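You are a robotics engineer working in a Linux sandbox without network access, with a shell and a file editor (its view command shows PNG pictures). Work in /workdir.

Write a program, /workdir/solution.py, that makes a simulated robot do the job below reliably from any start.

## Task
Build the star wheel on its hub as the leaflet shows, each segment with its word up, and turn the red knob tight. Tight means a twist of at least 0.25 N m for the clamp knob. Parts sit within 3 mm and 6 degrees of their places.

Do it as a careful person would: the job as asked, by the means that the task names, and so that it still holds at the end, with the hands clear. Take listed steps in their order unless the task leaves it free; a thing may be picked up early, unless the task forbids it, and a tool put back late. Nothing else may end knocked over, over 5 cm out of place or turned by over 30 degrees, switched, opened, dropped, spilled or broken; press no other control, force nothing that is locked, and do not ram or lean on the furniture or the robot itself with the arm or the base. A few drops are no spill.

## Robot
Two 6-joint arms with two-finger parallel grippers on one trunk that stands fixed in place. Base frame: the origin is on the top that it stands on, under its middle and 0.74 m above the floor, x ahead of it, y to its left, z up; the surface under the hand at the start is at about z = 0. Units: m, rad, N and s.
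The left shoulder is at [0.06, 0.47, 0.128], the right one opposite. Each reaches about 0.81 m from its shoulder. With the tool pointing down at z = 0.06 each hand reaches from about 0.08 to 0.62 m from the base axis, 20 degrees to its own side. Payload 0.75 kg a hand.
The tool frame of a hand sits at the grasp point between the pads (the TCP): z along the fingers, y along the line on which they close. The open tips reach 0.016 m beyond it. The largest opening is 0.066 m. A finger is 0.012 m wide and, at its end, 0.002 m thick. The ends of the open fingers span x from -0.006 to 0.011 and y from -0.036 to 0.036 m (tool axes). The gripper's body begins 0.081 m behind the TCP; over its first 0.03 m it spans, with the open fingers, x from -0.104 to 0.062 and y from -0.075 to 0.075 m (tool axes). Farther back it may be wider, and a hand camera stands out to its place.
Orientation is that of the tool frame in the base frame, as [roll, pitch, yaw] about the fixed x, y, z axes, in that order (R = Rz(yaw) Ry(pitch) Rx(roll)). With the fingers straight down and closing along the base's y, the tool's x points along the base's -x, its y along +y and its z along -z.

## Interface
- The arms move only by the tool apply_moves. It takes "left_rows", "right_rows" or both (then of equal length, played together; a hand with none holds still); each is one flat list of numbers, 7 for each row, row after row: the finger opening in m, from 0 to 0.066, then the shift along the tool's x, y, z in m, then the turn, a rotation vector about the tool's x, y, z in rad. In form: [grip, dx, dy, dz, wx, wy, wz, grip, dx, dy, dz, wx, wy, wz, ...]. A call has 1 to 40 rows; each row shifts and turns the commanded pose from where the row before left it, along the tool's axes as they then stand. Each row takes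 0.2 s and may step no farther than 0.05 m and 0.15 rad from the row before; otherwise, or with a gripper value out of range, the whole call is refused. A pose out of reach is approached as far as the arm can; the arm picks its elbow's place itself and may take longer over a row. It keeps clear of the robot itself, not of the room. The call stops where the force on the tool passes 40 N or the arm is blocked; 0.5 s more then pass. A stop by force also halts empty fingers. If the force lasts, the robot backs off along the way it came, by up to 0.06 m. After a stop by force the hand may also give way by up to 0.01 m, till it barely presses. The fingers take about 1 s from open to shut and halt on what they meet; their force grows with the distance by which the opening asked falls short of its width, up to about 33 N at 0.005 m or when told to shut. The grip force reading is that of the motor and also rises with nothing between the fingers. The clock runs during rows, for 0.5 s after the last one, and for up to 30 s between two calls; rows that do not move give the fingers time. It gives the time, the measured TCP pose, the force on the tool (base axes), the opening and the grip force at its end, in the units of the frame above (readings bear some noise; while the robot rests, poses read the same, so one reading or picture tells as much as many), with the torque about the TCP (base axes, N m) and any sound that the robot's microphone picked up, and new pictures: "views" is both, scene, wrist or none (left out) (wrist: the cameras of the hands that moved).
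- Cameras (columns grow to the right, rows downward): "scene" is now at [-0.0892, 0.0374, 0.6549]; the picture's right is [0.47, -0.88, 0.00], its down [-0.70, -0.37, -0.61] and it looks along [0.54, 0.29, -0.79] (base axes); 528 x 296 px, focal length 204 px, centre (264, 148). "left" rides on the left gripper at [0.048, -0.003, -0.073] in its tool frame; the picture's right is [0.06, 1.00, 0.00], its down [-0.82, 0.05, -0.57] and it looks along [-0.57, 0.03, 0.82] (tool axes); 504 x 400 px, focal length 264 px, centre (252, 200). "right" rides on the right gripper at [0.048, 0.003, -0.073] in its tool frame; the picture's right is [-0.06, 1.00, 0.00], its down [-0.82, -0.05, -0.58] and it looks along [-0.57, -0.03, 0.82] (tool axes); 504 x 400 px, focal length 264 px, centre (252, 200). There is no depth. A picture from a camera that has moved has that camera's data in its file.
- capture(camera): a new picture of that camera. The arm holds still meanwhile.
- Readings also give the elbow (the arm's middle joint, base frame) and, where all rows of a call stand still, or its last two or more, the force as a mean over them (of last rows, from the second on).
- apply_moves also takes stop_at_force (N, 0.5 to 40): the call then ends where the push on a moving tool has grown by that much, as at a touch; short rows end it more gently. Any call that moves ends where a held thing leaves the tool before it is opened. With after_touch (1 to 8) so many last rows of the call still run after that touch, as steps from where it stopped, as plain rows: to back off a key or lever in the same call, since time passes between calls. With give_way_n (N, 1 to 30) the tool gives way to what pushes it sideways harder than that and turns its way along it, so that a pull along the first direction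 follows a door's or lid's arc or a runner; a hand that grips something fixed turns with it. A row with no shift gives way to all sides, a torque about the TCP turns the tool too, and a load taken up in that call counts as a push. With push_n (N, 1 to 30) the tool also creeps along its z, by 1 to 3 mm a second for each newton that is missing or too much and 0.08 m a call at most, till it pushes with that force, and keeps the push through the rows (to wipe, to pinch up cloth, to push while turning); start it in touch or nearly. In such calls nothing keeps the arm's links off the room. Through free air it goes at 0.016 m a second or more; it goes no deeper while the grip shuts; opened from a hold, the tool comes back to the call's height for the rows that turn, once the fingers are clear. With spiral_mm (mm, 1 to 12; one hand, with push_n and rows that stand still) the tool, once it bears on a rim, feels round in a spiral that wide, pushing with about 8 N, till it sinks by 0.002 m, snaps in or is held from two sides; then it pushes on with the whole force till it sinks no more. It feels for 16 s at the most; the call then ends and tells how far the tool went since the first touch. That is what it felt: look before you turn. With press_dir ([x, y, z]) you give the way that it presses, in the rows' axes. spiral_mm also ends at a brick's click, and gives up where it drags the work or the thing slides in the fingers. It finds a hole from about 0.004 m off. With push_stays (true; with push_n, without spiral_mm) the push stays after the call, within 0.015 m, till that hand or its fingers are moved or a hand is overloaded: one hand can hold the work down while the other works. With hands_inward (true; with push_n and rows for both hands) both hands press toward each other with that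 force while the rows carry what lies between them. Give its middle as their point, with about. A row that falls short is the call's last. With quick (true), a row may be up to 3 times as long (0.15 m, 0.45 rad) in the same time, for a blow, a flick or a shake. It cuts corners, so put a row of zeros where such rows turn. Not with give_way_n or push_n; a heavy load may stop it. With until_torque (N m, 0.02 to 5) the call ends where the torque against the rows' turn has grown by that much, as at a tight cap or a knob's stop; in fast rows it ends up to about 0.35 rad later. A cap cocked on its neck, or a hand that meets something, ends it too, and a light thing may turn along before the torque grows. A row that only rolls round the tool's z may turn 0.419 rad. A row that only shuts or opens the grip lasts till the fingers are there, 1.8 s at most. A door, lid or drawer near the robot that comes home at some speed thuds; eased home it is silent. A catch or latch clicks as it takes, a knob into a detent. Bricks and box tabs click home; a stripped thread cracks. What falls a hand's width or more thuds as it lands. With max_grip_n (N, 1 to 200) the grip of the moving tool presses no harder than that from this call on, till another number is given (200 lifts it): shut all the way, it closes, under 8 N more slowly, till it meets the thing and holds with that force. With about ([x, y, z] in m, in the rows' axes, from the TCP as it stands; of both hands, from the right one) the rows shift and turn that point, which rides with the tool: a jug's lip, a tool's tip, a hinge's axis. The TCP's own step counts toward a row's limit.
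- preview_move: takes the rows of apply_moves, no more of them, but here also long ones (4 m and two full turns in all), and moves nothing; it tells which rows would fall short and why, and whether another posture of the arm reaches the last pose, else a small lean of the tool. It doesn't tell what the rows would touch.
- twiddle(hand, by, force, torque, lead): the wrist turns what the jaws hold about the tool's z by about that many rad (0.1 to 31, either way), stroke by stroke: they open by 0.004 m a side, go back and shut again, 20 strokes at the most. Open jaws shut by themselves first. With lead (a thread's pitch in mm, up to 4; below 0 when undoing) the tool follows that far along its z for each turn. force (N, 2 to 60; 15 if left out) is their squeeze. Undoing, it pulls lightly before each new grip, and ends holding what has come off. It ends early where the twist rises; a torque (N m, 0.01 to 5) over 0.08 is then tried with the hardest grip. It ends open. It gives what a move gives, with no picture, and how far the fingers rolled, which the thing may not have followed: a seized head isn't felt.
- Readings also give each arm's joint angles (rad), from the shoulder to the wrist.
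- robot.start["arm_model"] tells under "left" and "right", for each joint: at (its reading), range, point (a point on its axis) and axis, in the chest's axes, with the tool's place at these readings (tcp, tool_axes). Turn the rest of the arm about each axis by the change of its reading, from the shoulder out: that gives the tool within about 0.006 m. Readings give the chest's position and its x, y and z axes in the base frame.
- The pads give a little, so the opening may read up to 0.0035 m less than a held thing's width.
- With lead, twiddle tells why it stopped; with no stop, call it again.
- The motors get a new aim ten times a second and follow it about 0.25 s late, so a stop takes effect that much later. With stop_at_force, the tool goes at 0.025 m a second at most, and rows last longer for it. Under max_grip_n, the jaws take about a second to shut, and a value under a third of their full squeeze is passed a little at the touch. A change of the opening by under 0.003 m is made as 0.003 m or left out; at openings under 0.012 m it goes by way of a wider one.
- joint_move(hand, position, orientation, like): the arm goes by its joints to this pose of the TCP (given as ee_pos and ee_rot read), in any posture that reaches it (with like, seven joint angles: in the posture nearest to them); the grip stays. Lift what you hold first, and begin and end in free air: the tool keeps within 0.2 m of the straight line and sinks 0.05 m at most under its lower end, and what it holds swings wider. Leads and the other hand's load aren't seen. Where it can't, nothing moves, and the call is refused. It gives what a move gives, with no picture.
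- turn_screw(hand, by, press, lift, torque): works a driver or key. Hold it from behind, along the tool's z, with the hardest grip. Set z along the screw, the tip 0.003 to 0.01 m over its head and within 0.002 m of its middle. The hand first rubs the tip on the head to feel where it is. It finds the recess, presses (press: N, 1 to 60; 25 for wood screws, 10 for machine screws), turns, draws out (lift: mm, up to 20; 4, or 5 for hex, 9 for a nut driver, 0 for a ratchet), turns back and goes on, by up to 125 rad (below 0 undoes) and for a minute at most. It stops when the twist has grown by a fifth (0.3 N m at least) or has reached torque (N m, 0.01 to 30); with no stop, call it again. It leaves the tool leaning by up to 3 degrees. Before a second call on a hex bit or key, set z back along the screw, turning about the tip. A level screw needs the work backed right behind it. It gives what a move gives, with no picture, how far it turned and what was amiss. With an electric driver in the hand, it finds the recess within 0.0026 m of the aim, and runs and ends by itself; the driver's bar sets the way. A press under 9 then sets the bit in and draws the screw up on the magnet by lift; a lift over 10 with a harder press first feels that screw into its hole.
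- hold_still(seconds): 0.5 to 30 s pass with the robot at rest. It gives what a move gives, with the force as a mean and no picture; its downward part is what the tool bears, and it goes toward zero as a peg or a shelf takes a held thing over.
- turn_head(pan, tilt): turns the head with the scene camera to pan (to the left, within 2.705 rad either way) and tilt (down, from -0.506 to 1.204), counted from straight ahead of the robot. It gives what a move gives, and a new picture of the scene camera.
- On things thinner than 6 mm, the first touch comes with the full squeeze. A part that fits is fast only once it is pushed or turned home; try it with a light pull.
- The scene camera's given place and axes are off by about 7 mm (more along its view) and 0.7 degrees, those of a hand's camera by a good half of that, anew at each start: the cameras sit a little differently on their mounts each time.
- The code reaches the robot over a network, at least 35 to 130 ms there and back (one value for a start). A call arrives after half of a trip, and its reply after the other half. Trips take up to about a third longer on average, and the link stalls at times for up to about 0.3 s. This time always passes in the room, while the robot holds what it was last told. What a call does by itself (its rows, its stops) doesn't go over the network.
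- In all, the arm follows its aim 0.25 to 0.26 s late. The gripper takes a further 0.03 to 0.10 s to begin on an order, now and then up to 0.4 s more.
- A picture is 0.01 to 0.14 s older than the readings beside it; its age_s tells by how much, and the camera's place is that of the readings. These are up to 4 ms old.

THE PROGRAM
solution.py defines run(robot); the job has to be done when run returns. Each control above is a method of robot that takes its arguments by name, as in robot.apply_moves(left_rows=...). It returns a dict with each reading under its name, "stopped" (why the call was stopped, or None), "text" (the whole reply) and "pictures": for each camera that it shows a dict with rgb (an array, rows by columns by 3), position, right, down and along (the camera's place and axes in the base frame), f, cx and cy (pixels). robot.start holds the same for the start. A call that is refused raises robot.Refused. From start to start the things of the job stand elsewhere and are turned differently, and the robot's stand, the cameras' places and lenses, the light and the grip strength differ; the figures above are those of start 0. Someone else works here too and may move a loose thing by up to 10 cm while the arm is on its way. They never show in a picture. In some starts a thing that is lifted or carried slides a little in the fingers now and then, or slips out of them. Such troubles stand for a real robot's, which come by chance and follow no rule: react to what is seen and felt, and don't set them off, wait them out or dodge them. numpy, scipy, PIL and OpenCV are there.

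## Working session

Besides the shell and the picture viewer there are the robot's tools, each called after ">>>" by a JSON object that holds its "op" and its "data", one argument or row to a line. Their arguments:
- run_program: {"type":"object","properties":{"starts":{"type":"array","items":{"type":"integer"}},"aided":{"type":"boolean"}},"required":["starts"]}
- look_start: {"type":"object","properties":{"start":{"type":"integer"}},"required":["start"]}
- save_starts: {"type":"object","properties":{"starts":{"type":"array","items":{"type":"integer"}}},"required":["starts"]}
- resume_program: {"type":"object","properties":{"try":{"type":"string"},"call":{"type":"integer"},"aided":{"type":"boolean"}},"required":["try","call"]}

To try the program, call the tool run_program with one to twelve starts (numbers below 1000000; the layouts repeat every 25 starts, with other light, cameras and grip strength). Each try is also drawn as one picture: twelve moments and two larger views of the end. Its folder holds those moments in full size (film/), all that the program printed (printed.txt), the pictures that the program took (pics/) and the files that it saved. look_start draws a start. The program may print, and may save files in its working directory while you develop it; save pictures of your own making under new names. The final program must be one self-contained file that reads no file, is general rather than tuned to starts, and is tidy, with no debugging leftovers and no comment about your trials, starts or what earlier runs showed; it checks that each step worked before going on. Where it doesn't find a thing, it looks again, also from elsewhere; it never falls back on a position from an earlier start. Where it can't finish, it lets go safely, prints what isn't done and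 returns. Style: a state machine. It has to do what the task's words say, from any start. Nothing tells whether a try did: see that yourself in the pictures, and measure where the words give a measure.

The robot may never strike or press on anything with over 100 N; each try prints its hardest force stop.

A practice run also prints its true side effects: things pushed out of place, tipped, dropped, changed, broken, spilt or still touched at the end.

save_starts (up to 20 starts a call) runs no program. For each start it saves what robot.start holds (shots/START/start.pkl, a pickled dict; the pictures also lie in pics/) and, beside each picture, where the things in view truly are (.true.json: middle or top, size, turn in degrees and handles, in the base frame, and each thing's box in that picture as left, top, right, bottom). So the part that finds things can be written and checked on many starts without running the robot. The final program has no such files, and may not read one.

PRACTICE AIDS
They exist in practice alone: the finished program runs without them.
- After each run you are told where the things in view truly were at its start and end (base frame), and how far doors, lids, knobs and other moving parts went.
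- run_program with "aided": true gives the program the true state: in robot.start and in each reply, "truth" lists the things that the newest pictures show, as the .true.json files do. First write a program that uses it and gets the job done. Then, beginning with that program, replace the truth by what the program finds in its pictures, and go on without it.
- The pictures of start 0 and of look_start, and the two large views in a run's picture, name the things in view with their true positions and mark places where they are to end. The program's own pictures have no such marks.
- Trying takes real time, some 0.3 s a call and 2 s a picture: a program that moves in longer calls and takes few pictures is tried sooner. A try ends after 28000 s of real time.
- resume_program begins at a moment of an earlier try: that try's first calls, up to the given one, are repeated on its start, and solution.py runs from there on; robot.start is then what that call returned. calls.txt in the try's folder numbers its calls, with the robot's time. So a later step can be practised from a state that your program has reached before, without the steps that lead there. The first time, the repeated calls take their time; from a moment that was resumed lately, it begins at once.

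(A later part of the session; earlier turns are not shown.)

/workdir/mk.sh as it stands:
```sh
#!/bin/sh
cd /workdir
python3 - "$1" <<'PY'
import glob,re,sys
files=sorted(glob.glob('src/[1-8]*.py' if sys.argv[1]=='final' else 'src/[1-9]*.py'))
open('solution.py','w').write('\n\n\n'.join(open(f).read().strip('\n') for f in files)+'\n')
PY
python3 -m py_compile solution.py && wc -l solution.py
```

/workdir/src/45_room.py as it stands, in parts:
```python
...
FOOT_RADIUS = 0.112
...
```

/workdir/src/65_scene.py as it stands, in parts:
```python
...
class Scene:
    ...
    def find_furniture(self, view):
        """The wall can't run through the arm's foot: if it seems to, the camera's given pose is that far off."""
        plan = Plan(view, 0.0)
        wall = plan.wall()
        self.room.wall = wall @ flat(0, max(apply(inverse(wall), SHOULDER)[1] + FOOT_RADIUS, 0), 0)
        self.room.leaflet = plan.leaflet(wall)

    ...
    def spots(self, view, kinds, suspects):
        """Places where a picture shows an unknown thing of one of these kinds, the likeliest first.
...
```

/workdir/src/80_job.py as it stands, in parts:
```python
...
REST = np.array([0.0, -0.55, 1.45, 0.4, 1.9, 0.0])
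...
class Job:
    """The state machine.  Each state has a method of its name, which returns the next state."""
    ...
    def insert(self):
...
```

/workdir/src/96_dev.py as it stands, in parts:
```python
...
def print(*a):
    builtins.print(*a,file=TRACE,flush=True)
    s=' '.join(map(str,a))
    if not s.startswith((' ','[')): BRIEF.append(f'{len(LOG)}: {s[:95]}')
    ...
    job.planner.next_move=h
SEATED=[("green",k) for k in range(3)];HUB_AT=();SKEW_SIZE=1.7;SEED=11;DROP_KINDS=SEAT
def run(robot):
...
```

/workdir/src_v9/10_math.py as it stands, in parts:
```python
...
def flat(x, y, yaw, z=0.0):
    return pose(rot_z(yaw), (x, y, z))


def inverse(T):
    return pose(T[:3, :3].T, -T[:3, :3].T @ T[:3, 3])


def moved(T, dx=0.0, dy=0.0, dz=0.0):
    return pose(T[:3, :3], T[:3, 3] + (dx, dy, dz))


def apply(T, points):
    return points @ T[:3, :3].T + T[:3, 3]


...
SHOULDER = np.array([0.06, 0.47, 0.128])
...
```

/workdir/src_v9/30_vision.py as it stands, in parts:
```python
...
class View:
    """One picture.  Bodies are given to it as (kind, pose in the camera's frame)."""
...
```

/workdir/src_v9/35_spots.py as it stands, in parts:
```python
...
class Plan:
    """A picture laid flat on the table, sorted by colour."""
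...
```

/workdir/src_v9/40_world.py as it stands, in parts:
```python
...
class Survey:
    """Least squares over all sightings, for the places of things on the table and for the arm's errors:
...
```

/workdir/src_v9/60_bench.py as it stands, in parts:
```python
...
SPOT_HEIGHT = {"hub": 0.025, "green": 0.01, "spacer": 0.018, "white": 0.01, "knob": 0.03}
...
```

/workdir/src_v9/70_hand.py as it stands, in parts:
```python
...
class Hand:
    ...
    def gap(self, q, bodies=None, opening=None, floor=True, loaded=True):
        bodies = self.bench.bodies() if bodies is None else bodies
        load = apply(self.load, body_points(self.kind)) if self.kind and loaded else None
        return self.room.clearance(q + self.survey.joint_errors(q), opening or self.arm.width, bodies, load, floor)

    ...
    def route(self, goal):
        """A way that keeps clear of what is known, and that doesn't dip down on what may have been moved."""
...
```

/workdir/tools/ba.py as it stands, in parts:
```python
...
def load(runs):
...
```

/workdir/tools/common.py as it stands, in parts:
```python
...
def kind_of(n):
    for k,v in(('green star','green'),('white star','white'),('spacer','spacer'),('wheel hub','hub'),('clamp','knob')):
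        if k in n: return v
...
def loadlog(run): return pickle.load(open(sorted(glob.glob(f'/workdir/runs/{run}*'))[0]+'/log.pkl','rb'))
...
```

>>> {"op": "run_program", "data": {
  "starts": [9101,9102,9103,9104,9107,9110,9114,9116,9119,9122],
  "aided": true
}}

```text
start 9101: the program ran to its end; ended at 62 s after 30 calls; force stops 0; side effects: none; picture: runs/045_start9101/film.png
truly, at the start (base frame, m): star wheel hub middle [0.473, 0.271, 0.046], turned 118.0 degrees; green star segment middle [0.202, 0.491, 0.007], turned -106.0 degrees; spacer block middle [0.167, 0.222, 0.014], turned -118.0 degrees; white star segment middle [0.203, 0.099, 0.006], turned -170.0 degrees; green star segment middle [0.3, 0.293, 0.007], turned -95.0 degrees; spacer block middle [0.419, 0.386, 0.014], turned -31.0 degrees; white star segment middle [0.362, 0.001, 0.006], turned -77.0 degrees; green star segment middle [0.405, 0.49, 0.007], turned -20.0 degrees; spacer block middle [0.176, 0.329, 0.014], turned -166.0 degrees; white star segment middle [0.491, -0.017, 0.006], turned 82.0 degrees; clamp knob middle [0.391, 0.147, 0.018], turned 101.0 degrees; solenoid coil middle [0.396, -0.268, 0.015], turned -90.0 degrees; valve island leaflet middle [0.666, -0.452, 0.133], turned -90.0 degrees; blue valve middle [0.292, -0.268, 0.013], turned -90.0 degrees; fittings block middle [0.432, -0.698, 0.01], turned -90.0 degrees; solenoid coil middle [0.396, -0.208, 0.015], turned -90.0 degrees
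truly, at the end (base frame, m): star wheel hub middle [0.473, 0.271, 0.046], turned 118.0 degrees; green star segment middle [0.202, 0.491, 0.007], turned -106.0 degrees; spacer block middle [0.167, 0.222, 0.014], turned -118.0 degrees; white star segment middle [0.203, 0.099, 0.006], turned -170.0 degrees; green star segment middle [0.3, 0.293, 0.007], turned -95.0 degrees; spacer block middle [0.419, 0.386, 0.014], turned -31.0 degrees; white star segment middle [0.362, 0.001, 0.006], turned -77.0 degrees; green star segment middle [0.405, 0.49, 0.007], turned -20.0 degrees; spacer block middle [0.176, 0.329, 0.014], turned -166.0 degrees; white star segment middle [0.491, -0.017, 0.006], turned 82.0 degrees; clamp knob middle [0.391, 0.147, 0.018], turned 101.0 degrees; solenoid coil middle [0.396, -0.268, 0.015], turned -90.0 degrees; valve island leaflet middle [0.666, -0.452, 0.133], turned -90.0 degrees; blue valve middle [0.292, -0.268, 0.013], turned -90.0 degrees; fittings block middle [0.432, -0.698, 0.01], turned -90.0 degrees; solenoid coil middle [0.396, -0.208, 0.015], turned -90.0 degrees
31: WALL 0.612 0.588 0.006 missing {} t 62.0 {'nofit': 1, 'empty': 0}

start 9102: the program ran to its end; ended at 102 s after 38 calls; force stops 0; side effects: none; picture: runs/045_start9102/film.png
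truly, at the start (base frame, m): star wheel hub middle [0.306, 0.22, 0.046], turned -110.0 degrees; green star segment middle [0.287, 0.525, 0.007], turned -7.0 degrees; spacer block middle [0.204, 0.212, 0.014], turned -85.0 degrees; white star segment middle [0.138, -0.02, 0.006], turned 84.0 degrees; green star segment middle [0.043, 0.18, 0.007], turned -69.0 degrees; spacer block middle [0.175, 0.109, 0.014], turned -70.0 degrees; white star segment middle [0.272, -0.003, 0.006], turned -67.0 degrees; green star segment middle [0.321, 0.403, 0.007], turned -157.0 degrees; spacer block middle [0.434, 0.204, 0.014], turned -94.0 degrees; white star segment middle [0.395, 0.015, 0.006], turned -96.0 degrees; clamp knob middle [0.194, 0.389, 0.018], turned 112.0 degrees; valve island leaflet middle [0.566, -0.452, 0.133], turned -90.0 degrees; solenoid coil middle [0.296, -0.268, 0.015], turned -90.0 degrees; fittings block middle [0.332, -0.698, 0.01], turned -90.0 degrees; solenoid coil middle [0.296, -0.208, 0.015], turned -90.0 degrees; blue valve middle [0.192, -0.268, 0.013], turned -90.0 degrees
truly, at the end (base frame, m): star wheel hub middle [0.269, 0.27, 0.046], turned -112.0 degrees; green star segment middle [0.287, 0.525, 0.007], turned -7.0 degrees; spacer block middle [0.204, 0.212, 0.014], turned -85.0 degrees; white star segment middle [0.138, -0.02, 0.006], turned 84.0 degrees; green star segment middle [0.043, 0.18, 0.007], turned -69.0 degrees; spacer block middle [0.175, 0.109, 0.014], turned -70.0 degrees; white star segment middle [0.272, -0.003, 0.006], turned -67.0 degrees; green star segment middle [0.321, 0.403, 0.007], turned -157.0 degrees; spacer block middle [0.434, 0.204, 0.014], turned -94.0 degrees; white star segment middle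 [0.395, 0.015, 0.006], turned -96.0 degrees; clamp knob middle [0.194, 0.389, 0.018], turned 112.0 degrees; valve island leaflet middle [0.566, -0.452, 0.133], turned -90.0 degrees; solenoid coil middle [0.296, -0.268, 0.015], turned -90.0 degrees; fittings block middle [0.332, -0.698, 0.01], turned -90.0 degrees; solenoid coil middle [0.296, -0.208, 0.015], turned -90.0 degrees; blue valve middle [0.192, -0.268, 0.013], turned -90.0 degrees
39: WALL 0.58 0.595 0.006 missing {} t 102.1 {'finder-hub-none': 1, 'nofit': 8, 'empty': 0}

start 9103: the program ran to its end; ended at 87 s after 36 calls; force stops 0; side effects: none; picture: runs/045_start9103/film.png
truly, at the start (base frame, m): star wheel hub middle [0.349, 0.173, 0.046], turned 113.0 degrees; green star segment middle [0.265, 0.49, 0.007], turned 79.0 degrees; spacer block middle [0.186, 0.198, 0.014], turned -28.0 degrees; white star segment middle [0.195, 0.087, 0.006], turned 170.0 degrees; green star segment middle [0.384, 0.427, 0.007], turned 88.0 degrees; spacer block middle [0.277, 0.296, 0.014], turned 12.0 degrees; white star segment middle [0.354, -0.001, 0.006], turned -86.0 degrees; green star segment middle [0.505, 0.432, 0.007], turned 109.0 degrees; spacer block middle [0.427, 0.306, 0.014], turned 163.0 degrees; white star segment middle [0.484, -0.029, 0.006], turned -99.0 degrees; clamp knob middle [0.525, 0.227, 0.018], turned 93.0 degrees; solenoid coil middle [0.396, -0.268, 0.015], turned -90.0 degrees; valve island leaflet middle [0.666, -0.452, 0.133], turned -90.0 degrees; blue valve middle [0.292, -0.268, 0.013], turned -90.0 degrees; fittings block middle [0.432, -0.698, 0.01], turned -90.0 degrees; pressure gauge middle [0.46, -0.733, 0.039], turned -90.0 degrees
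truly, at the end (base frame, m): star wheel hub middle [0.349, 0.173, 0.046], turned 113.0 degrees; green star segment middle [0.265, 0.49, 0.007], turned 79.0 degrees; spacer block middle [0.186, 0.198, 0.014], turned -28.0 degrees; white star segment middle [0.195, 0.087, 0.006], turned 170.0 degrees; green star segment middle [0.384, 0.427, 0.007], turned 88.0 degrees; spacer block middle [0.277, 0.296, 0.014], turned 12.0 degrees; white star segment middle [0.354, -0.001, 0.006], turned -86.0 degrees; green star segment middle [0.505, 0.432, 0.007], turned 109.0 degrees; spacer block middle [0.427, 0.306, 0.014], turned 163.0 degrees; white star segment middle [0.484, -0.029, 0.006], turned -99.0 degrees; clamp knob middle [0.525, 0.227, 0.018], turned 93.0 degrees; solenoid coil middle [0.396, -0.268, 0.015], turned -90.0 degrees; valve island leaflet middle [0.666, -0.452, 0.133], turned -90.0 degrees; blue valve middle [0.292, -0.268, 0.013], turned -90.0 degrees; fittings block middle [0.432, -0.698, 0.01], turned -90.0 degrees; pressure gauge middle [0.46, -0.733, 0.039], turned -90.0 degrees
37: WALL 0.607 0.599 0.006 missing {} t 86.6 {'finder-white-none': 1, 'nofit': 0, 'empty': 0}

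start 9104: the program ran to its end; ended at 80 s after 36 calls; force stops 0; side effects: none; picture: runs/045_start9104/film.png
truly, at the start (base frame, m): star wheel hub middle [0.139, 0.335, 0.046], turned -53.0 degrees; green star segment middle [0.308, 0.481, 0.007], turned -98.0 degrees; spacer block middle [0.318, 0.01, 0.014], turned 102.0 degrees; white star segment middle [0.214, -0.045, 0.006], turned -54.0 degrees; green star segment middle [0.468, 0.311, 0.007], turned -33.0 degrees; spacer block middle [0.319, 0.342, 0.014], turned 18.0 degrees; white star segment middle [0.363, 0.157, 0.006], turned -95.0 degrees; green star segment middle [0.519, 0.509, 0.007], turned 85.0 degrees; spacer block middle [0.343, 0.269, 0.014], turned 174.0 degrees; white star segment middle [0.46, -0.026, 0.006], turned -39.0 degrees; clamp knob middle [0.488, 0.183, 0.018], turned -148.0 degrees; solenoid coil middle [0.396, -0.268, 0.015], turned -90.0 degrees; valve island leaflet middle [0.666, -0.452, 0.133], turned -90.0 degrees; blue valve middle [0.292, -0.268, 0.013], turned -90.0 degrees; fittings block middle [0.432, -0.698, 0.01], turned -90.0 degrees; pressure gauge middle [0.46, -0.733, 0.039], turned -90.0 degrees
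truly, at the end (base frame, m): star wheel hub middle [0.139, 0.335, 0.046], turned -53.0 degrees; green star segment middle [0.308, 0.481, 0.007], turned -98.0 degrees; spacer block middle [0.318, 0.01, 0.014], turned 102.0 degrees; white star segment middle [0.214, -0.045, 0.006], turned -54.0 degrees; green star segment middle [0.468, 0.311, 0.007], turned -33.0 degrees; spacer block middle [0.319, 0.342, 0.014], turned 18.0 degrees; white star segment middle [0.363, 0.157, 0.006], turned -95.0 degrees; green star segment middle [0.519, 0.509, 0.007], turned 85.0 degrees; spacer block middle [0.343, 0.269, 0.014], turned 174.0 degrees; white star segment middle [0.46, -0.026, 0.006], turned -39.0 degrees; clamp knob middle [0.488, 0.183, 0.018], turned -148.0 degrees; solenoid coil middle [0.396, -0.268, 0.015], turned -90.0 degrees; valve island leaflet middle [0.666, -0.452, 0.133], turned -90.0 degrees; blue valve middle [0.292, -0.268, 0.013], turned -90.0 degrees; fittings block middle [0.432, -0.698, 0.01], turned -90.0 degrees; pressure gauge middle [0.46, -0.733, 0.039], turned -90.0 degrees
37: WALL 0.586 0.595 0.006 missing {} t 80.3 {'nofit': 6, 'empty': 0}

start 9107: the program ran to its end; ended at 1343 s after 802 calls; force stops 0; side effects: none; picture: runs/045_start9107/film.png
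truly, at the start (base frame, m): star wheel hub middle [0.373, 0.199, 0.046], turned -82.0 degrees; green star segment middle [0.205, 0.388, 0.007], turned 164.0 degrees; spacer block middle [0.219, 0.208, 0.014], turned 139.0 degrees; white star segment middle [0.158, -0.005, 0.006], turned 155.0 degrees; green star segment middle [0.356, 0.359, 0.007], turned -107.0 degrees; spacer block middle [0.146, 0.121, 0.014], turned -95.0 degrees; white star segment middle [0.326, 0.036, 0.006], turned -86.0 degrees; green star segment middle [0.491, 0.497, 0.007], turned 103.0 degrees; spacer block middle [0.492, 0.159, 0.014], turned -140.0 degrees; white star segment middle [0.447, 0.038, 0.006], turned -113.0 degrees; clamp knob middle [0.486, 0.38, 0.018], turned 178.0 degrees; solenoid coil middle [0.396, -0.268, 0.015], turned -90.0 degrees; valve island leaflet middle [0.666, -0.452, 0.133], turned -90.0 degrees; blue valve middle [0.292, -0.268, 0.013], turned -90.0 degrees; fittings block middle [0.432, -0.698, 0.01], turned -90.0 degrees; pressure gauge middle [0.46, -0.733, 0.039], turned -90.0 degrees
truly, at the end (base frame, m): star wheel hub middle [0.373, 0.201, 0.046], turned -80.0 degrees; green star segment middle [0.387, 0.24, 0.029], turned 161.0 degrees; white star segment middle [0.387, 0.24, 0.07], turned 160.0 degrees; green star segment middle [0.333, 0.194, 0.029], turned -80.0 degrees; white star segment middle [0.333, 0.194, 0.07], turned -80.0 degrees; white star segment middle [0.4, 0.17, 0.07], turned 41.0 degrees; clamp knob middle [0.373, 0.201, 0.094], turned 112.0 degrees; solenoid coil middle [0.396, -0.268, 0.015], turned -90.0 degrees; valve island leaflet middle [0.666, -0.452, 0.133], turned -90.0 degrees; blue valve middle [0.292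, -0.268, 0.013], turned -90.0 degrees; fittings block middle [0.432, -0.698, 0.01], turned -90.0 degrees; pressure gauge middle [0.46, -0.733, 0.039], turned -90.0 degrees; solenoid coil middle [0.396, -0.208, 0.015], turned -90.0 degrees; red valve middle [0.292, -0.208, 0.013], turned -90.0 degrees; solenoid coil middle [0.396, -0.148, 0.015], turned -90.0 degrees; green valve middle [0.292, -0.148, 0.013], turned -90.0 degrees
201: WALL 0.577 0.584 0.006 missing {'spacer': 1} t 545.3
803: The star wheel is built and its knob is tight (0.45 N m). {'finder-green-none': 4, 'finder-spacer-none': 6, 'finder-white-none': 1, 'finder-spacer': 2, 'double': 2, 'finder-white': 1, 'finder-green': 1, 'unsettled': 8, 'nofit': 93, 'empty': 0}

start 9110: the program ran to its end; ended at 170 s after 66 calls; force stops 0; side effects: none; picture: runs/045_start9110/film.png
truly, at the start (base frame, m): star wheel hub middle [0.337, 0.251, 0.046], turned -72.0 degrees; green star segment middle [0.22, 0.467, 0.007], turned -112.0 degrees; spacer block middle [0.145, 0.239, 0.014], turned -153.0 degrees; white star segment middle [0.155, 0.059, 0.006], turned -3.0 degrees; green star segment middle [0.418, 0.383, 0.007], turned 174.0 degrees; spacer block middle [0.172, 0.336, 0.014], turned 132.0 degrees; white star segment middle [0.308, 0.022, 0.006], turned -71.0 degrees; green star segment middle [0.499, 0.512, 0.007], turned 16.0 degrees; spacer block middle [0.489, 0.291, 0.014], turned -112.0 degrees; white star segment middle [0.454, -0.01, 0.006], turned -70.0 degrees; clamp knob middle [0.462, 0.195, 0.018], turned -78.0 degrees; green valve middle [0.292, -0.148, 0.013], turned -90.0 degrees; solenoid coil middle [0.396, -0.148, 0.015], turned -90.0 degrees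; red valve middle [0.292, -0.208, 0.013], turned -90.0 degrees; solenoid coil middle [0.396, -0.208, 0.015], turned -90.0 degrees; blue valve middle [0.292, -0.268, 0.013], turned -90.0 degrees
truly, at the end (base frame, m): star wheel hub middle [0.337, 0.251, 0.046], turned -72.0 degrees; green star segment middle [0.22, 0.467, 0.007], turned -112.0 degrees; spacer block middle [0.145, 0.239, 0.014], turned -153.0 degrees; white star segment middle [0.155, 0.059, 0.006], turned -3.0 degrees; green star segment middle [0.418, 0.383, 0.007], turned 174.0 degrees; spacer block middle [0.172, 0.336, 0.014], turned 132.0 degrees; white star segment middle [0.308, 0.022, 0.006], turned -71.0 degrees; green star segment middle [0.499, 0.512, 0.007], turned 16.0 degrees; spacer block middle [0.544, 0.354, 0.014], turned -123.0 degrees; white star segment middle [0.454, -0.01, 0.006], turned -70.0 degrees; clamp knob middle [0.462, 0.195, 0.018], turned -78.0 degrees; blue valve middle [0.292, -0.268, 0.013], turned -90.0 degrees; solenoid coil middle [0.396, -0.268, 0.015], turned -90.0 degrees; red valve middle [0.292, -0.208, 0.013], turned -90.0 degrees; fittings block middle [0.432, -0.698, 0.01], turned -90.0 degrees; solenoid coil middle [0.396, -0.208, 0.015], turned -90.0 degrees
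67: WALL 0.621 0.592 0.006 missing {} t 170.3 {'finder-knob': 1, 'finder-white-none': 1, 'finder-white': 1, 'nofit': 23, 'empty': 0}

start 9114: the program ran to its end; ended at 69 s after 34 calls; force stops 0; side effects: none; picture: runs/045_start9114/film.png
truly, at the start (base frame, m): star wheel hub middle [0.39, 0.244, 0.046], turned -98.0 degrees; green star segment middle [0.21, 0.228, 0.007], turned -135.0 degrees; spacer block middle [0.21, 0.408, 0.014], turned -175.0 degrees; white star segment middle [0.253, 0.048, 0.006], turned -136.0 degrees; green star segment middle [0.379, 0.397, 0.007], turned -174.0 degrees; spacer block middle [0.265, 0.529, 0.014], turned 93.0 degrees; white star segment middle [0.397, -0.043, 0.006], turned -99.0 degrees; green star segment middle [0.528, 0.516, 0.007], turned 22.0 degrees; spacer block middle [0.531, 0.293, 0.014], turned 97.0 degrees; white star segment middle [0.505, -0.067, 0.006], turned -90.0 degrees; clamp knob middle [0.506, 0.171, 0.018], turned 97.0 degrees; solenoid coil middle [0.396, -0.268, 0.015], turned -90.0 degrees; valve island leaflet middle [0.666, -0.452, 0.133], turned -90.0 degrees; blue valve middle [0.292, -0.268, 0.013], turned -90.0 degrees; fittings block middle [0.432, -0.698, 0.01], turned -90.0 degrees; pressure gauge middle [0.46, -0.733, 0.039], turned -90.0 degrees
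truly, at the end (base frame, m): star wheel hub middle [0.39, 0.244, 0.046], turned -98.0 degrees; green star segment middle [0.21, 0.228, 0.007], turned -135.0 degrees; spacer block middle [0.21, 0.408, 0.014], turned -175.0 degrees; white star segment middle [0.253, 0.048, 0.006], turned -136.0 degrees; green star segment middle [0.379, 0.397, 0.007], turned -174.0 degrees; spacer block middle [0.265, 0.529, 0.014], turned 93.0 degrees; white star segment middle [0.397, -0.043, 0.006], turned -99.0 degrees; green star segment middle [0.528, 0.516, 0.007], turned 22.0 degrees; spacer block middle [0.531, 0.293, 0.014], turned 97.0 degrees; white star segment middle [0.505, -0.067, 0.006], turned -90.0 degrees; clamp knob middle [0.506, 0.171, 0.018], turned 97.0 degrees; solenoid coil middle [0.396, -0.268, 0.015], turned -90.0 degrees; valve island leaflet middle [0.666, -0.452, 0.133], turned -90.0 degrees; blue valve middle [0.292, -0.268, 0.013], turned -90.0 degrees; fittings block middle [0.432, -0.698, 0.01], turned -90.0 degrees; pressure gauge middle [0.46, -0.733, 0.039], turned -90.0 degrees
35: WALL 0.601 0.596 0.006 missing {} t 68.4 {'nofit': 0, 'empty': 0}

start 9116: the program ran to its end; ended at 102 s after 42 calls; force stops 0; side effects: none; picture: runs/045_start9116/film.png
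truly, at the start (base frame, m): star wheel hub middle [0.315, 0.173, 0.046], turned -72.0 degrees; green star segment middle [0.225, 0.426, 0.007], turned 129.0 degrees; spacer block middle [0.509, 0.195, 0.014], turned -112.0 degrees; white star segment middle [0.261, 0.009, 0.006], turned -140.0 degrees; green star segment middle [0.371, 0.396, 0.007], turned -103.0 degrees; spacer block middle [0.424, 0.284, 0.014], turned 13.0 degrees; white star segment middle [0.392, 0.015, 0.006], turned -93.0 degrees; green star segment middle [0.489, 0.401, 0.007], turned -115.0 degrees; spacer block middle [0.195, 0.299, 0.014], turned 5.0 degrees; white star segment middle [0.507, 0.071, 0.006], turned -87.0 degrees; clamp knob middle [0.174, 0.148, 0.018], turned 6.0 degrees; solenoid coil middle [0.396, -0.268, 0.015], turned -90.0 degrees; valve island leaflet middle [0.666, -0.452, 0.133], turned -90.0 degrees; blue valve middle [0.292, -0.268, 0.013], turned -90.0 degrees; fittings block middle [0.432, -0.698, 0.01], turned -90.0 degrees; pressure gauge middle [0.46, -0.733, 0.039], turned -90.0 degrees
truly, at the end (base frame, m): star wheel hub middle [0.315, 0.173, 0.046], turned -72.0 degrees; green star segment middle [0.225, 0.426, 0.007], turned 129.0 degrees; spacer block middle [0.509, 0.195, 0.014], turned -112.0 degrees; white star segment middle [0.261, 0.009, 0.006], turned -140.0 degrees; green star segment middle [0.371, 0.396, 0.007], turned -103.0 degrees; spacer block middle [0.424, 0.284, 0.014], turned 13.0 degrees; white star segment middle [0.392, 0.015, 0.006], turned -93.0 degrees; green star segment middle [0.489, 0.401, 0.007], turned -115.0 degrees; spacer block middle [0.195, 0.299, 0.014], turned 5.0 degrees; white star segment middle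 [0.507, 0.071, 0.006], turned -87.0 degrees; clamp knob middle [0.174, 0.148, 0.018], turned 6.0 degrees; solenoid coil middle [0.396, -0.268, 0.015], turned -90.0 degrees; valve island leaflet middle [0.666, -0.452, 0.133], turned -90.0 degrees; blue valve middle [0.292, -0.268, 0.013], turned -90.0 degrees; fittings block middle [0.432, -0.698, 0.01], turned -90.0 degrees; pressure gauge middle [0.46, -0.733, 0.039], turned -90.0 degrees
43: WALL 0.581 0.604 0.006 missing {} t 102.1 {'finder-white-none': 1, 'nofit': 6, 'empty': 0}

start 9119: the program ran to its end; ended at 58 s after 28 calls; force stops 0; side effects: none; picture: runs/045_start9119/film.png
truly, at the start (base frame, m): star wheel hub middle [0.377, 0.222, 0.046], turned -90.0 degrees; green star segment middle [0.209, 0.396, 0.007], turned 1.0 degrees; spacer block middle [0.169, 0.156, 0.014], turned 98.0 degrees; white star segment middle [0.144, 0.03, 0.006], turned -103.0 degrees; green star segment middle [0.376, 0.397, 0.007], turned -104.0 degrees; spacer block middle [0.252, 0.129, 0.014], turned 71.0 degrees; white star segment middle [0.31, -0.011, 0.006], turned -69.0 degrees; green star segment middle [0.475, 0.408, 0.007], turned -89.0 degrees; spacer block middle [0.482, 0.283, 0.014], turned 172.0 degrees; white star segment middle [0.442, 0.021, 0.006], turned -97.0 degrees; clamp knob middle [0.474, 0.154, 0.018], turned 3.0 degrees; solenoid coil middle [0.396, -0.268, 0.015], turned -90.0 degrees; valve island leaflet middle [0.666, -0.452, 0.133], turned -90.0 degrees; blue valve middle [0.292, -0.268, 0.013], turned -90.0 degrees; fittings block middle [0.432, -0.698, 0.01], turned -90.0 degrees; pressure gauge middle [0.46, -0.733, 0.039], turned -90.0 degrees
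truly, at the end (base frame, m): star wheel hub middle [0.377, 0.222, 0.046], turned -90.0 degrees; green star segment middle [0.209, 0.396, 0.007], turned 1.0 degrees; spacer block middle [0.169, 0.156, 0.014], turned 98.0 degrees; white star segment middle [0.144, 0.03, 0.006], turned -103.0 degrees; green star segment middle [0.376, 0.397, 0.007], turned -104.0 degrees; spacer block middle [0.252, 0.129, 0.014], turned 71.0 degrees; white star segment middle [0.31, -0.011, 0.006], turned -69.0 degrees; green star segment middle [0.475, 0.408, 0.007], turned -89.0 degrees; spacer block middle [0.482, 0.283, 0.014], turned 172.0 degrees; white star segment middle [0.442, 0.021, 0.006], turned -97.0 degrees; clamp knob middle [0.474, 0.154, 0.018], turned 3.0 degrees; solenoid coil middle [0.396, -0.268, 0.015], turned -90.0 degrees; valve island leaflet middle [0.666, -0.452, 0.133], turned -90.0 degrees; blue valve middle [0.292, -0.268, 0.013], turned -90.0 degrees; fittings block middle [0.432, -0.698, 0.01], turned -90.0 degrees; solenoid coil middle [0.396, -0.208, 0.015], turned -90.0 degrees
29: WALL 0.605 0.596 0.006 missing {} t 58.4 {'nofit': 1, 'empty': 0}

start 9122: the program ran to its end; ended at 61 s after 30 calls; force stops 0; side effects: none; picture: runs/045_start9122/film.png
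truly, at the start (base frame, m): star wheel hub middle [0.478, 0.191, 0.046], turned 23.0 degrees; green star segment middle [0.301, 0.39, 0.007], turned -86.0 degrees; spacer block middle [0.338, 0.281, 0.014], turned 162.0 degrees; white star segment middle [0.209, 0.032, 0.006], turned 19.0 degrees; green star segment middle [0.098, 0.273, 0.007], turned 71.0 degrees; spacer block middle [0.251, 0.249, 0.014], turned 71.0 degrees; white star segment middle [0.318, -0.085, 0.006], turned 0.0 degrees; green star segment middle [0.558, 0.452, 0.007], turned 85.0 degrees; spacer block middle [0.46, 0.464, 0.014], turned 50.0 degrees; white star segment middle [0.46, -0.014, 0.006], turned -61.0 degrees; clamp knob middle [0.317, 0.153, 0.018], turned -66.0 degrees; solenoid coil middle [0.396, -0.268, 0.015], turned -90.0 degrees; valve island leaflet middle [0.666, -0.452, 0.133], turned -90.0 degrees; blue valve middle [0.292, -0.268, 0.013], turned -90.0 degrees; fittings block middle [0.432, -0.698, 0.01], turned -90.0 degrees; pressure gauge middle [0.46, -0.733, 0.039], turned -90.0 degrees
truly, at the end (base frame, m): star wheel hub middle [0.478, 0.191, 0.046], turned 23.0 degrees; green star segment middle [0.301, 0.39, 0.007], turned -86.0 degrees; spacer block middle [0.338, 0.281, 0.014], turned 162.0 degrees; white star segment middle [0.209, 0.032, 0.006], turned 19.0 degrees; green star segment middle [0.098, 0.273, 0.007], turned 71.0 degrees; spacer block middle [0.251, 0.249, 0.014], turned 71.0 degrees; white star segment middle [0.318, -0.085, 0.006], turned 0.0 degrees; green star segment middle [0.558, 0.452, 0.007], turned 85.0 degrees; spacer block middle [0.46, 0.464, 0.014], turned 50.0 degrees; white star segment middle [0.46, -0.014,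 0.006], turned -61.0 degrees; clamp knob middle [0.317, 0.153, 0.018], turned -66.0 degrees; solenoid coil middle [0.396, -0.268, 0.015], turned -90.0 degrees; valve island leaflet middle [0.666, -0.452, 0.133], turned -90.0 degrees; blue valve middle [0.292, -0.268, 0.013], turned -90.0 degrees; fittings block middle [0.432, -0.698, 0.01], turned -90.0 degrees; pressure gauge middle [0.46, -0.733, 0.039], turned -90.0 degrees
31: WALL 0.605 0.595 0.006 missing {} t 61.3 {'nofit': 0, 'empty': 0}
```

```bash
cd /workdir && grep -v "^    " runs/045_start9107/trace.txt | head -60 | cut -c1-200; echo; grep -v "^    " runs/045_start9110/trace.txt | cut -c1-220 | head -30
cat > exp/e9107.py <<'E'
import sys; sys.path.insert(0,'tools')
from common import *
for run in sys.argv[1:]:
    L=loadlog(run)
    tr={}
    r=[r for n,kw,r in L if n=='capture' and kw['camera']=='scene'][2]
    v=View(r['pictures']['scene'])
    out=[]
    for t in L[0][2]['truth']:
        k=kind_of(t['name'])
        if not k: continue
        sp=Plan(v,SPOT_HEIGHT[k]).spots(k,{k},lambda xy:xy[...,0]>-1)
        d=min((xy-np.array(t['centre'][:2]) for s,xy in sp),key=length) if sp else np.array([9,9])
        out.append(f"{k[0]}{(d*1000).round().astype(int)}")
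    print(run,' '.join(out))
E
python exp/e9107.py 045_start9107 045_start9110 045_start9102 045_start9104 045_start9116
```

```text
[1] t=5 cpu=0.2 PREPARE 
[5] t=6 cpu=0.5 SEARCH k g s g g s w w s h w
[7] t=30 cpu=9.7 INSPECT k s g g s w w s h w
[17] t=66 cpu=10.5 INSPECT k s g s w w s h w
[27] t=100 cpu=9.8 INSPECT K s s w w s h w
[37] t=114 cpu=2.1 INSPECT K S s w w s H w
[41] t=137 cpu=8.7 INSPECT K S s w w H w
[51] t=151 cpu=2.0 INSPECT K S S w W H w
[55] t=173 cpu=9.2 INSPECT K S S w W H
[65] t=183 cpu=0.7 INSPECT K S S W W H
[67] t=189 cpu=0.4 SEARCH K S S W W H s w g
[69] t=206 cpu=8.7 INSPECT K S S W W H s w
[79] t=235 cpu=5.9 INSPECT K S S W W H w
[89] t=263 cpu=6.7 INSPECT K S S W W H W
[99] t=272 cpu=0.3 SEARCH K S S W W H W s
[102] t=296 cpu=7.3 INSPECT K S S W W H W
[112] t=307 cpu=0.4 SEARCH K S S W W H W g g g s
[115] t=311 cpu=0.8 INSPECT K S S W W H W G g g s
[117] t=319 cpu=2.4 INSPECT K S S W W H W G G g s
[121] t=348 cpu=7.5 INSPECT K S S W W H W G G G s
[131] t=377 cpu=6.4 INSPECT K S S W W H W G G G
[141] t=388 cpu=0.3 SEARCH K S S W W H W G G G s
[144] t=420 cpu=6.6 INSPECT K S S W W H W G G G
[155] t=432 cpu=0.4 SEARCH K S S W W H W G G G s
[158] t=462 cpu=7.1 INSPECT K S S W W H W G G G
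[168] t=469 cpu=0.2 SEARCH K S S W W H W G G G s
[171] t=492 cpu=5.8 INSPECT K S S W W H W G G G
[181] t=500 cpu=0.1 SEARCH K S S W W H W G G G s
[183] t=526 cpu=6.7 INSPECT K S S W W H W G G G
WALL 0.577 0.584 0.006 missing {'spacer': 1} t 545.3
[193] t=545 cpu=2.8 CALIBRATE [0.3 0.2 0.2] [-0. -6. -6. 75. -3. 41.  0. -1.  7. 13. -1.  0.  0.  2.  1. -0.  1. -3.] doubt 0.006
[201] t=548 cpu=0.1 SEARCH K S S W W H W G G G s
[203] t=552 cpu=1.1 INSPECT K S S W W H W G G G S
[205] t=561 cpu=0.6 REACH 
[212] t=567 cpu=0.1 GRASP green askew None cost 0.00 fetch False w 0.0348 slide [-2. -0.  0. -3. -7.  4.]
[218] t=598 cpu=0.7 INSERT 
[247] t=600 cpu=0.9 VERIFY 
[249] t=609 cpu=0.5 REACH 
[258] t=616 cpu=0.1 GRASP green askew None cost 0.30 fetch False w 0.0348 slide [  2.   0.   1.  -4. -22.   0.]
[265] t=650 cpu=1.7 INSERT 
[295] t=653 cpu=0.9 VERIFY 
[297] t=661 cpu=0.6 REACH 
[304] t=666 cpu=0.1 GRASP green askew None cost 0.90 fetch True w 0.0171 slide [   3.   -2.  -13. -238.  -63.  -54.]
[308] t=673 cpu=0.2 PARK 
[315] t=686 cpu=0.7 REACH 
[326] t=692 cpu=0.1 GRASP green askew None cost 0.00 fetch False w 0.0348 slide [ -1.  -1.  -1.  -2. -20.   6.]
[332] t=720 cpu=1.4 INSERT 
[359] t=722 cpu=1.4 VERIFY 
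[361] t=733 cpu=0.5 REACH 
[370] t=738 cpu=0.1 GRASP spacer askew None cost 0.00 fetch False w 0.0264 slide [ -0.   1.   1. -13.  12. -45.]
[374] t=768 cpu=2.9 INSERT 
[401] t=771 cpu=2.0 VERIFY 
[403] t=780 cpu=0.7 REACH 
[410] t=786 cpu=0.1 GRASP spacer askew None cost 0.00 fetch False w 0.0264 slide [  0.   1.  -2.  -3.  -1. -43.]
[416] t=810 cpu=4.1 INSERT 
[437] t=814 cpu=2.5 VERIFY 
[439] t=821 cpu=0.7 REACH 
[446] t=825 cpu=0.1 GRASP spacer askew None cost 0.00 fetch False w 0.0264 slide [  0.   1.   4.  -4.   9. -45.]
[450] t=861 cpu=4.0 INSERT 
[477] t=864 cpu=2.8 VERIFY 

[1] t=7 cpu=0.2 PREPARE 
[6] t=8 cpu=0.5 SEARCH s s k g w g g s w h w
[8] t=12 cpu=1.3 INSPECT s s k G w G g s w h w
[10] t=15 cpu=1.4 INSPECT s s k G w G G s w h w
[12] t=24 cpu=2.1 INSPECT S s k G w G G S w h w
[14] t=46 cpu=5.0 INSPECT S S k G w G G S w H w
[22] t=71 cpu=7.7 INSPECT S S K G w G G S w H w
[32] t=81 cpu=0.7 INSPECT S S K G W G G S w H w
[34] t=85 cpu=1.3 INSPECT S S K G W G G S W H w
[36] t=110 cpu=8.2 INSPECT S S K G W G G S W H
[46] t=120 cpu=0.2 SEARCH S S K G W G G S W H w
[49] t=147 cpu=8.0 INSPECT S S K G W G G S W H W
WALL 0.621 0.592 0.006 missing {} t 170.3
[59] t=170 cpu=3.2 CALIBRATE [0.4 0.4 0.5] [  0.  -5.   1.  18.  42.  58.   0.   9.   9. -26.  31.   0.   1.  -3.  -2.  -2.  -6. -10.] doubt 0.006
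045_start9107 h[ 38 -23] g[ 41 -26] s[ 36 -17] w[ 31 -20] g[ 49 -27] s[ 31 -17] w[ 34 -25] g[ 46 -27] s[ 42 -28] w[ 42 -27] k[ 45 -27]
045_start9110 h[17 12] g[20 15] s[17 15] w[19  6] g[26 15] s[17 17] w[28  4] g[29 30] s[30 20] w[35  6] k[30 14]
045_start9102 h[  0 -29] g[ -8 -40] s[  0 -30] w[  6 -29] g[  8 -28] s[  2 -29] w[  4 -28] g[ -6 -44] s[ -5 -31] w[  4 -28] k[ -2 -39]
045_start9104 h[-34 -15] g[-35 -20] s[-36  -5] w[-28  -7] g[-36  -9] s[-40 -16] w[-33 -11] g[-45 -15] s[-34 -12] w[-34  -5] k[-41 -10]
045_start9116 h[ -9 -15] g[-24 -34] s[-26 -19] w[-12 -16] g[-26 -31] s[-31 -24] w[-14 -19] g[-21 -30] s[-21 -27] w[-21 -15] k[-15 -20]
```

```bash
cd /workdir && ls shots | wc -l && cat > exp/e_rest.py <<'E'
import sys; sys.path.insert(0,'tools')
from common import *
class R: pass
rng=np.random.default_rng(0);bad=0;n=0
for d in sorted(glob.glob('shots/*'),key=lambda s:int(s.split('/')[1])):
    st=pickle.load(open(d+'/start.pkl','rb'));r=R();r.start=st
    job=Job(r);v=View(st['pictures']['scene'])
    try: job.scene.find_furniture(v)
    except Exception as e: print(d,e);continue
    lf=job.room.leaflet
    res=[]
    for dx,dy in itertools.product((0,-0.025,-0.045),(0,-0.04,0.04)):
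        wall=flat(0.35,0.6+dy,rng.normal()*0.015)
        job.room.wall=wall@flat(0,max(apply(inverse(wall),SHOULDER)[1]+FOOT_RADIUS,0),0)
        job.room.leaflet=None if lf is None else moved(lf,dx,dy)
        job.survey.errors=Survey.EXPECTED+rng.normal(size=18)*Survey.SPREAD*(rng.random()<0.5)
        ok=job.hand.route(REST) is not None;n+=1;bad+=not ok
        if not ok: res.append((dx,dy,round(job.hand.gap(job.arm.q),3),round(job.hand.gap(REST),3)))
    if res: print(d,st['left_ee_pos'],res)
print(n,bad)
E
python exp/e_rest.py
```

```text
30
270 0
```

```bash
cd /workdir && sed -i 's/SKEW_SIZE=1.7/SKEW_SIZE=0/' src/96_dev.py && ./mk.sh final && cp solution.py final_v5.py && cp -r src src_v10 && awk 'length>120' solution.py | wc -l
```

```text
2428 solution.py
0
```

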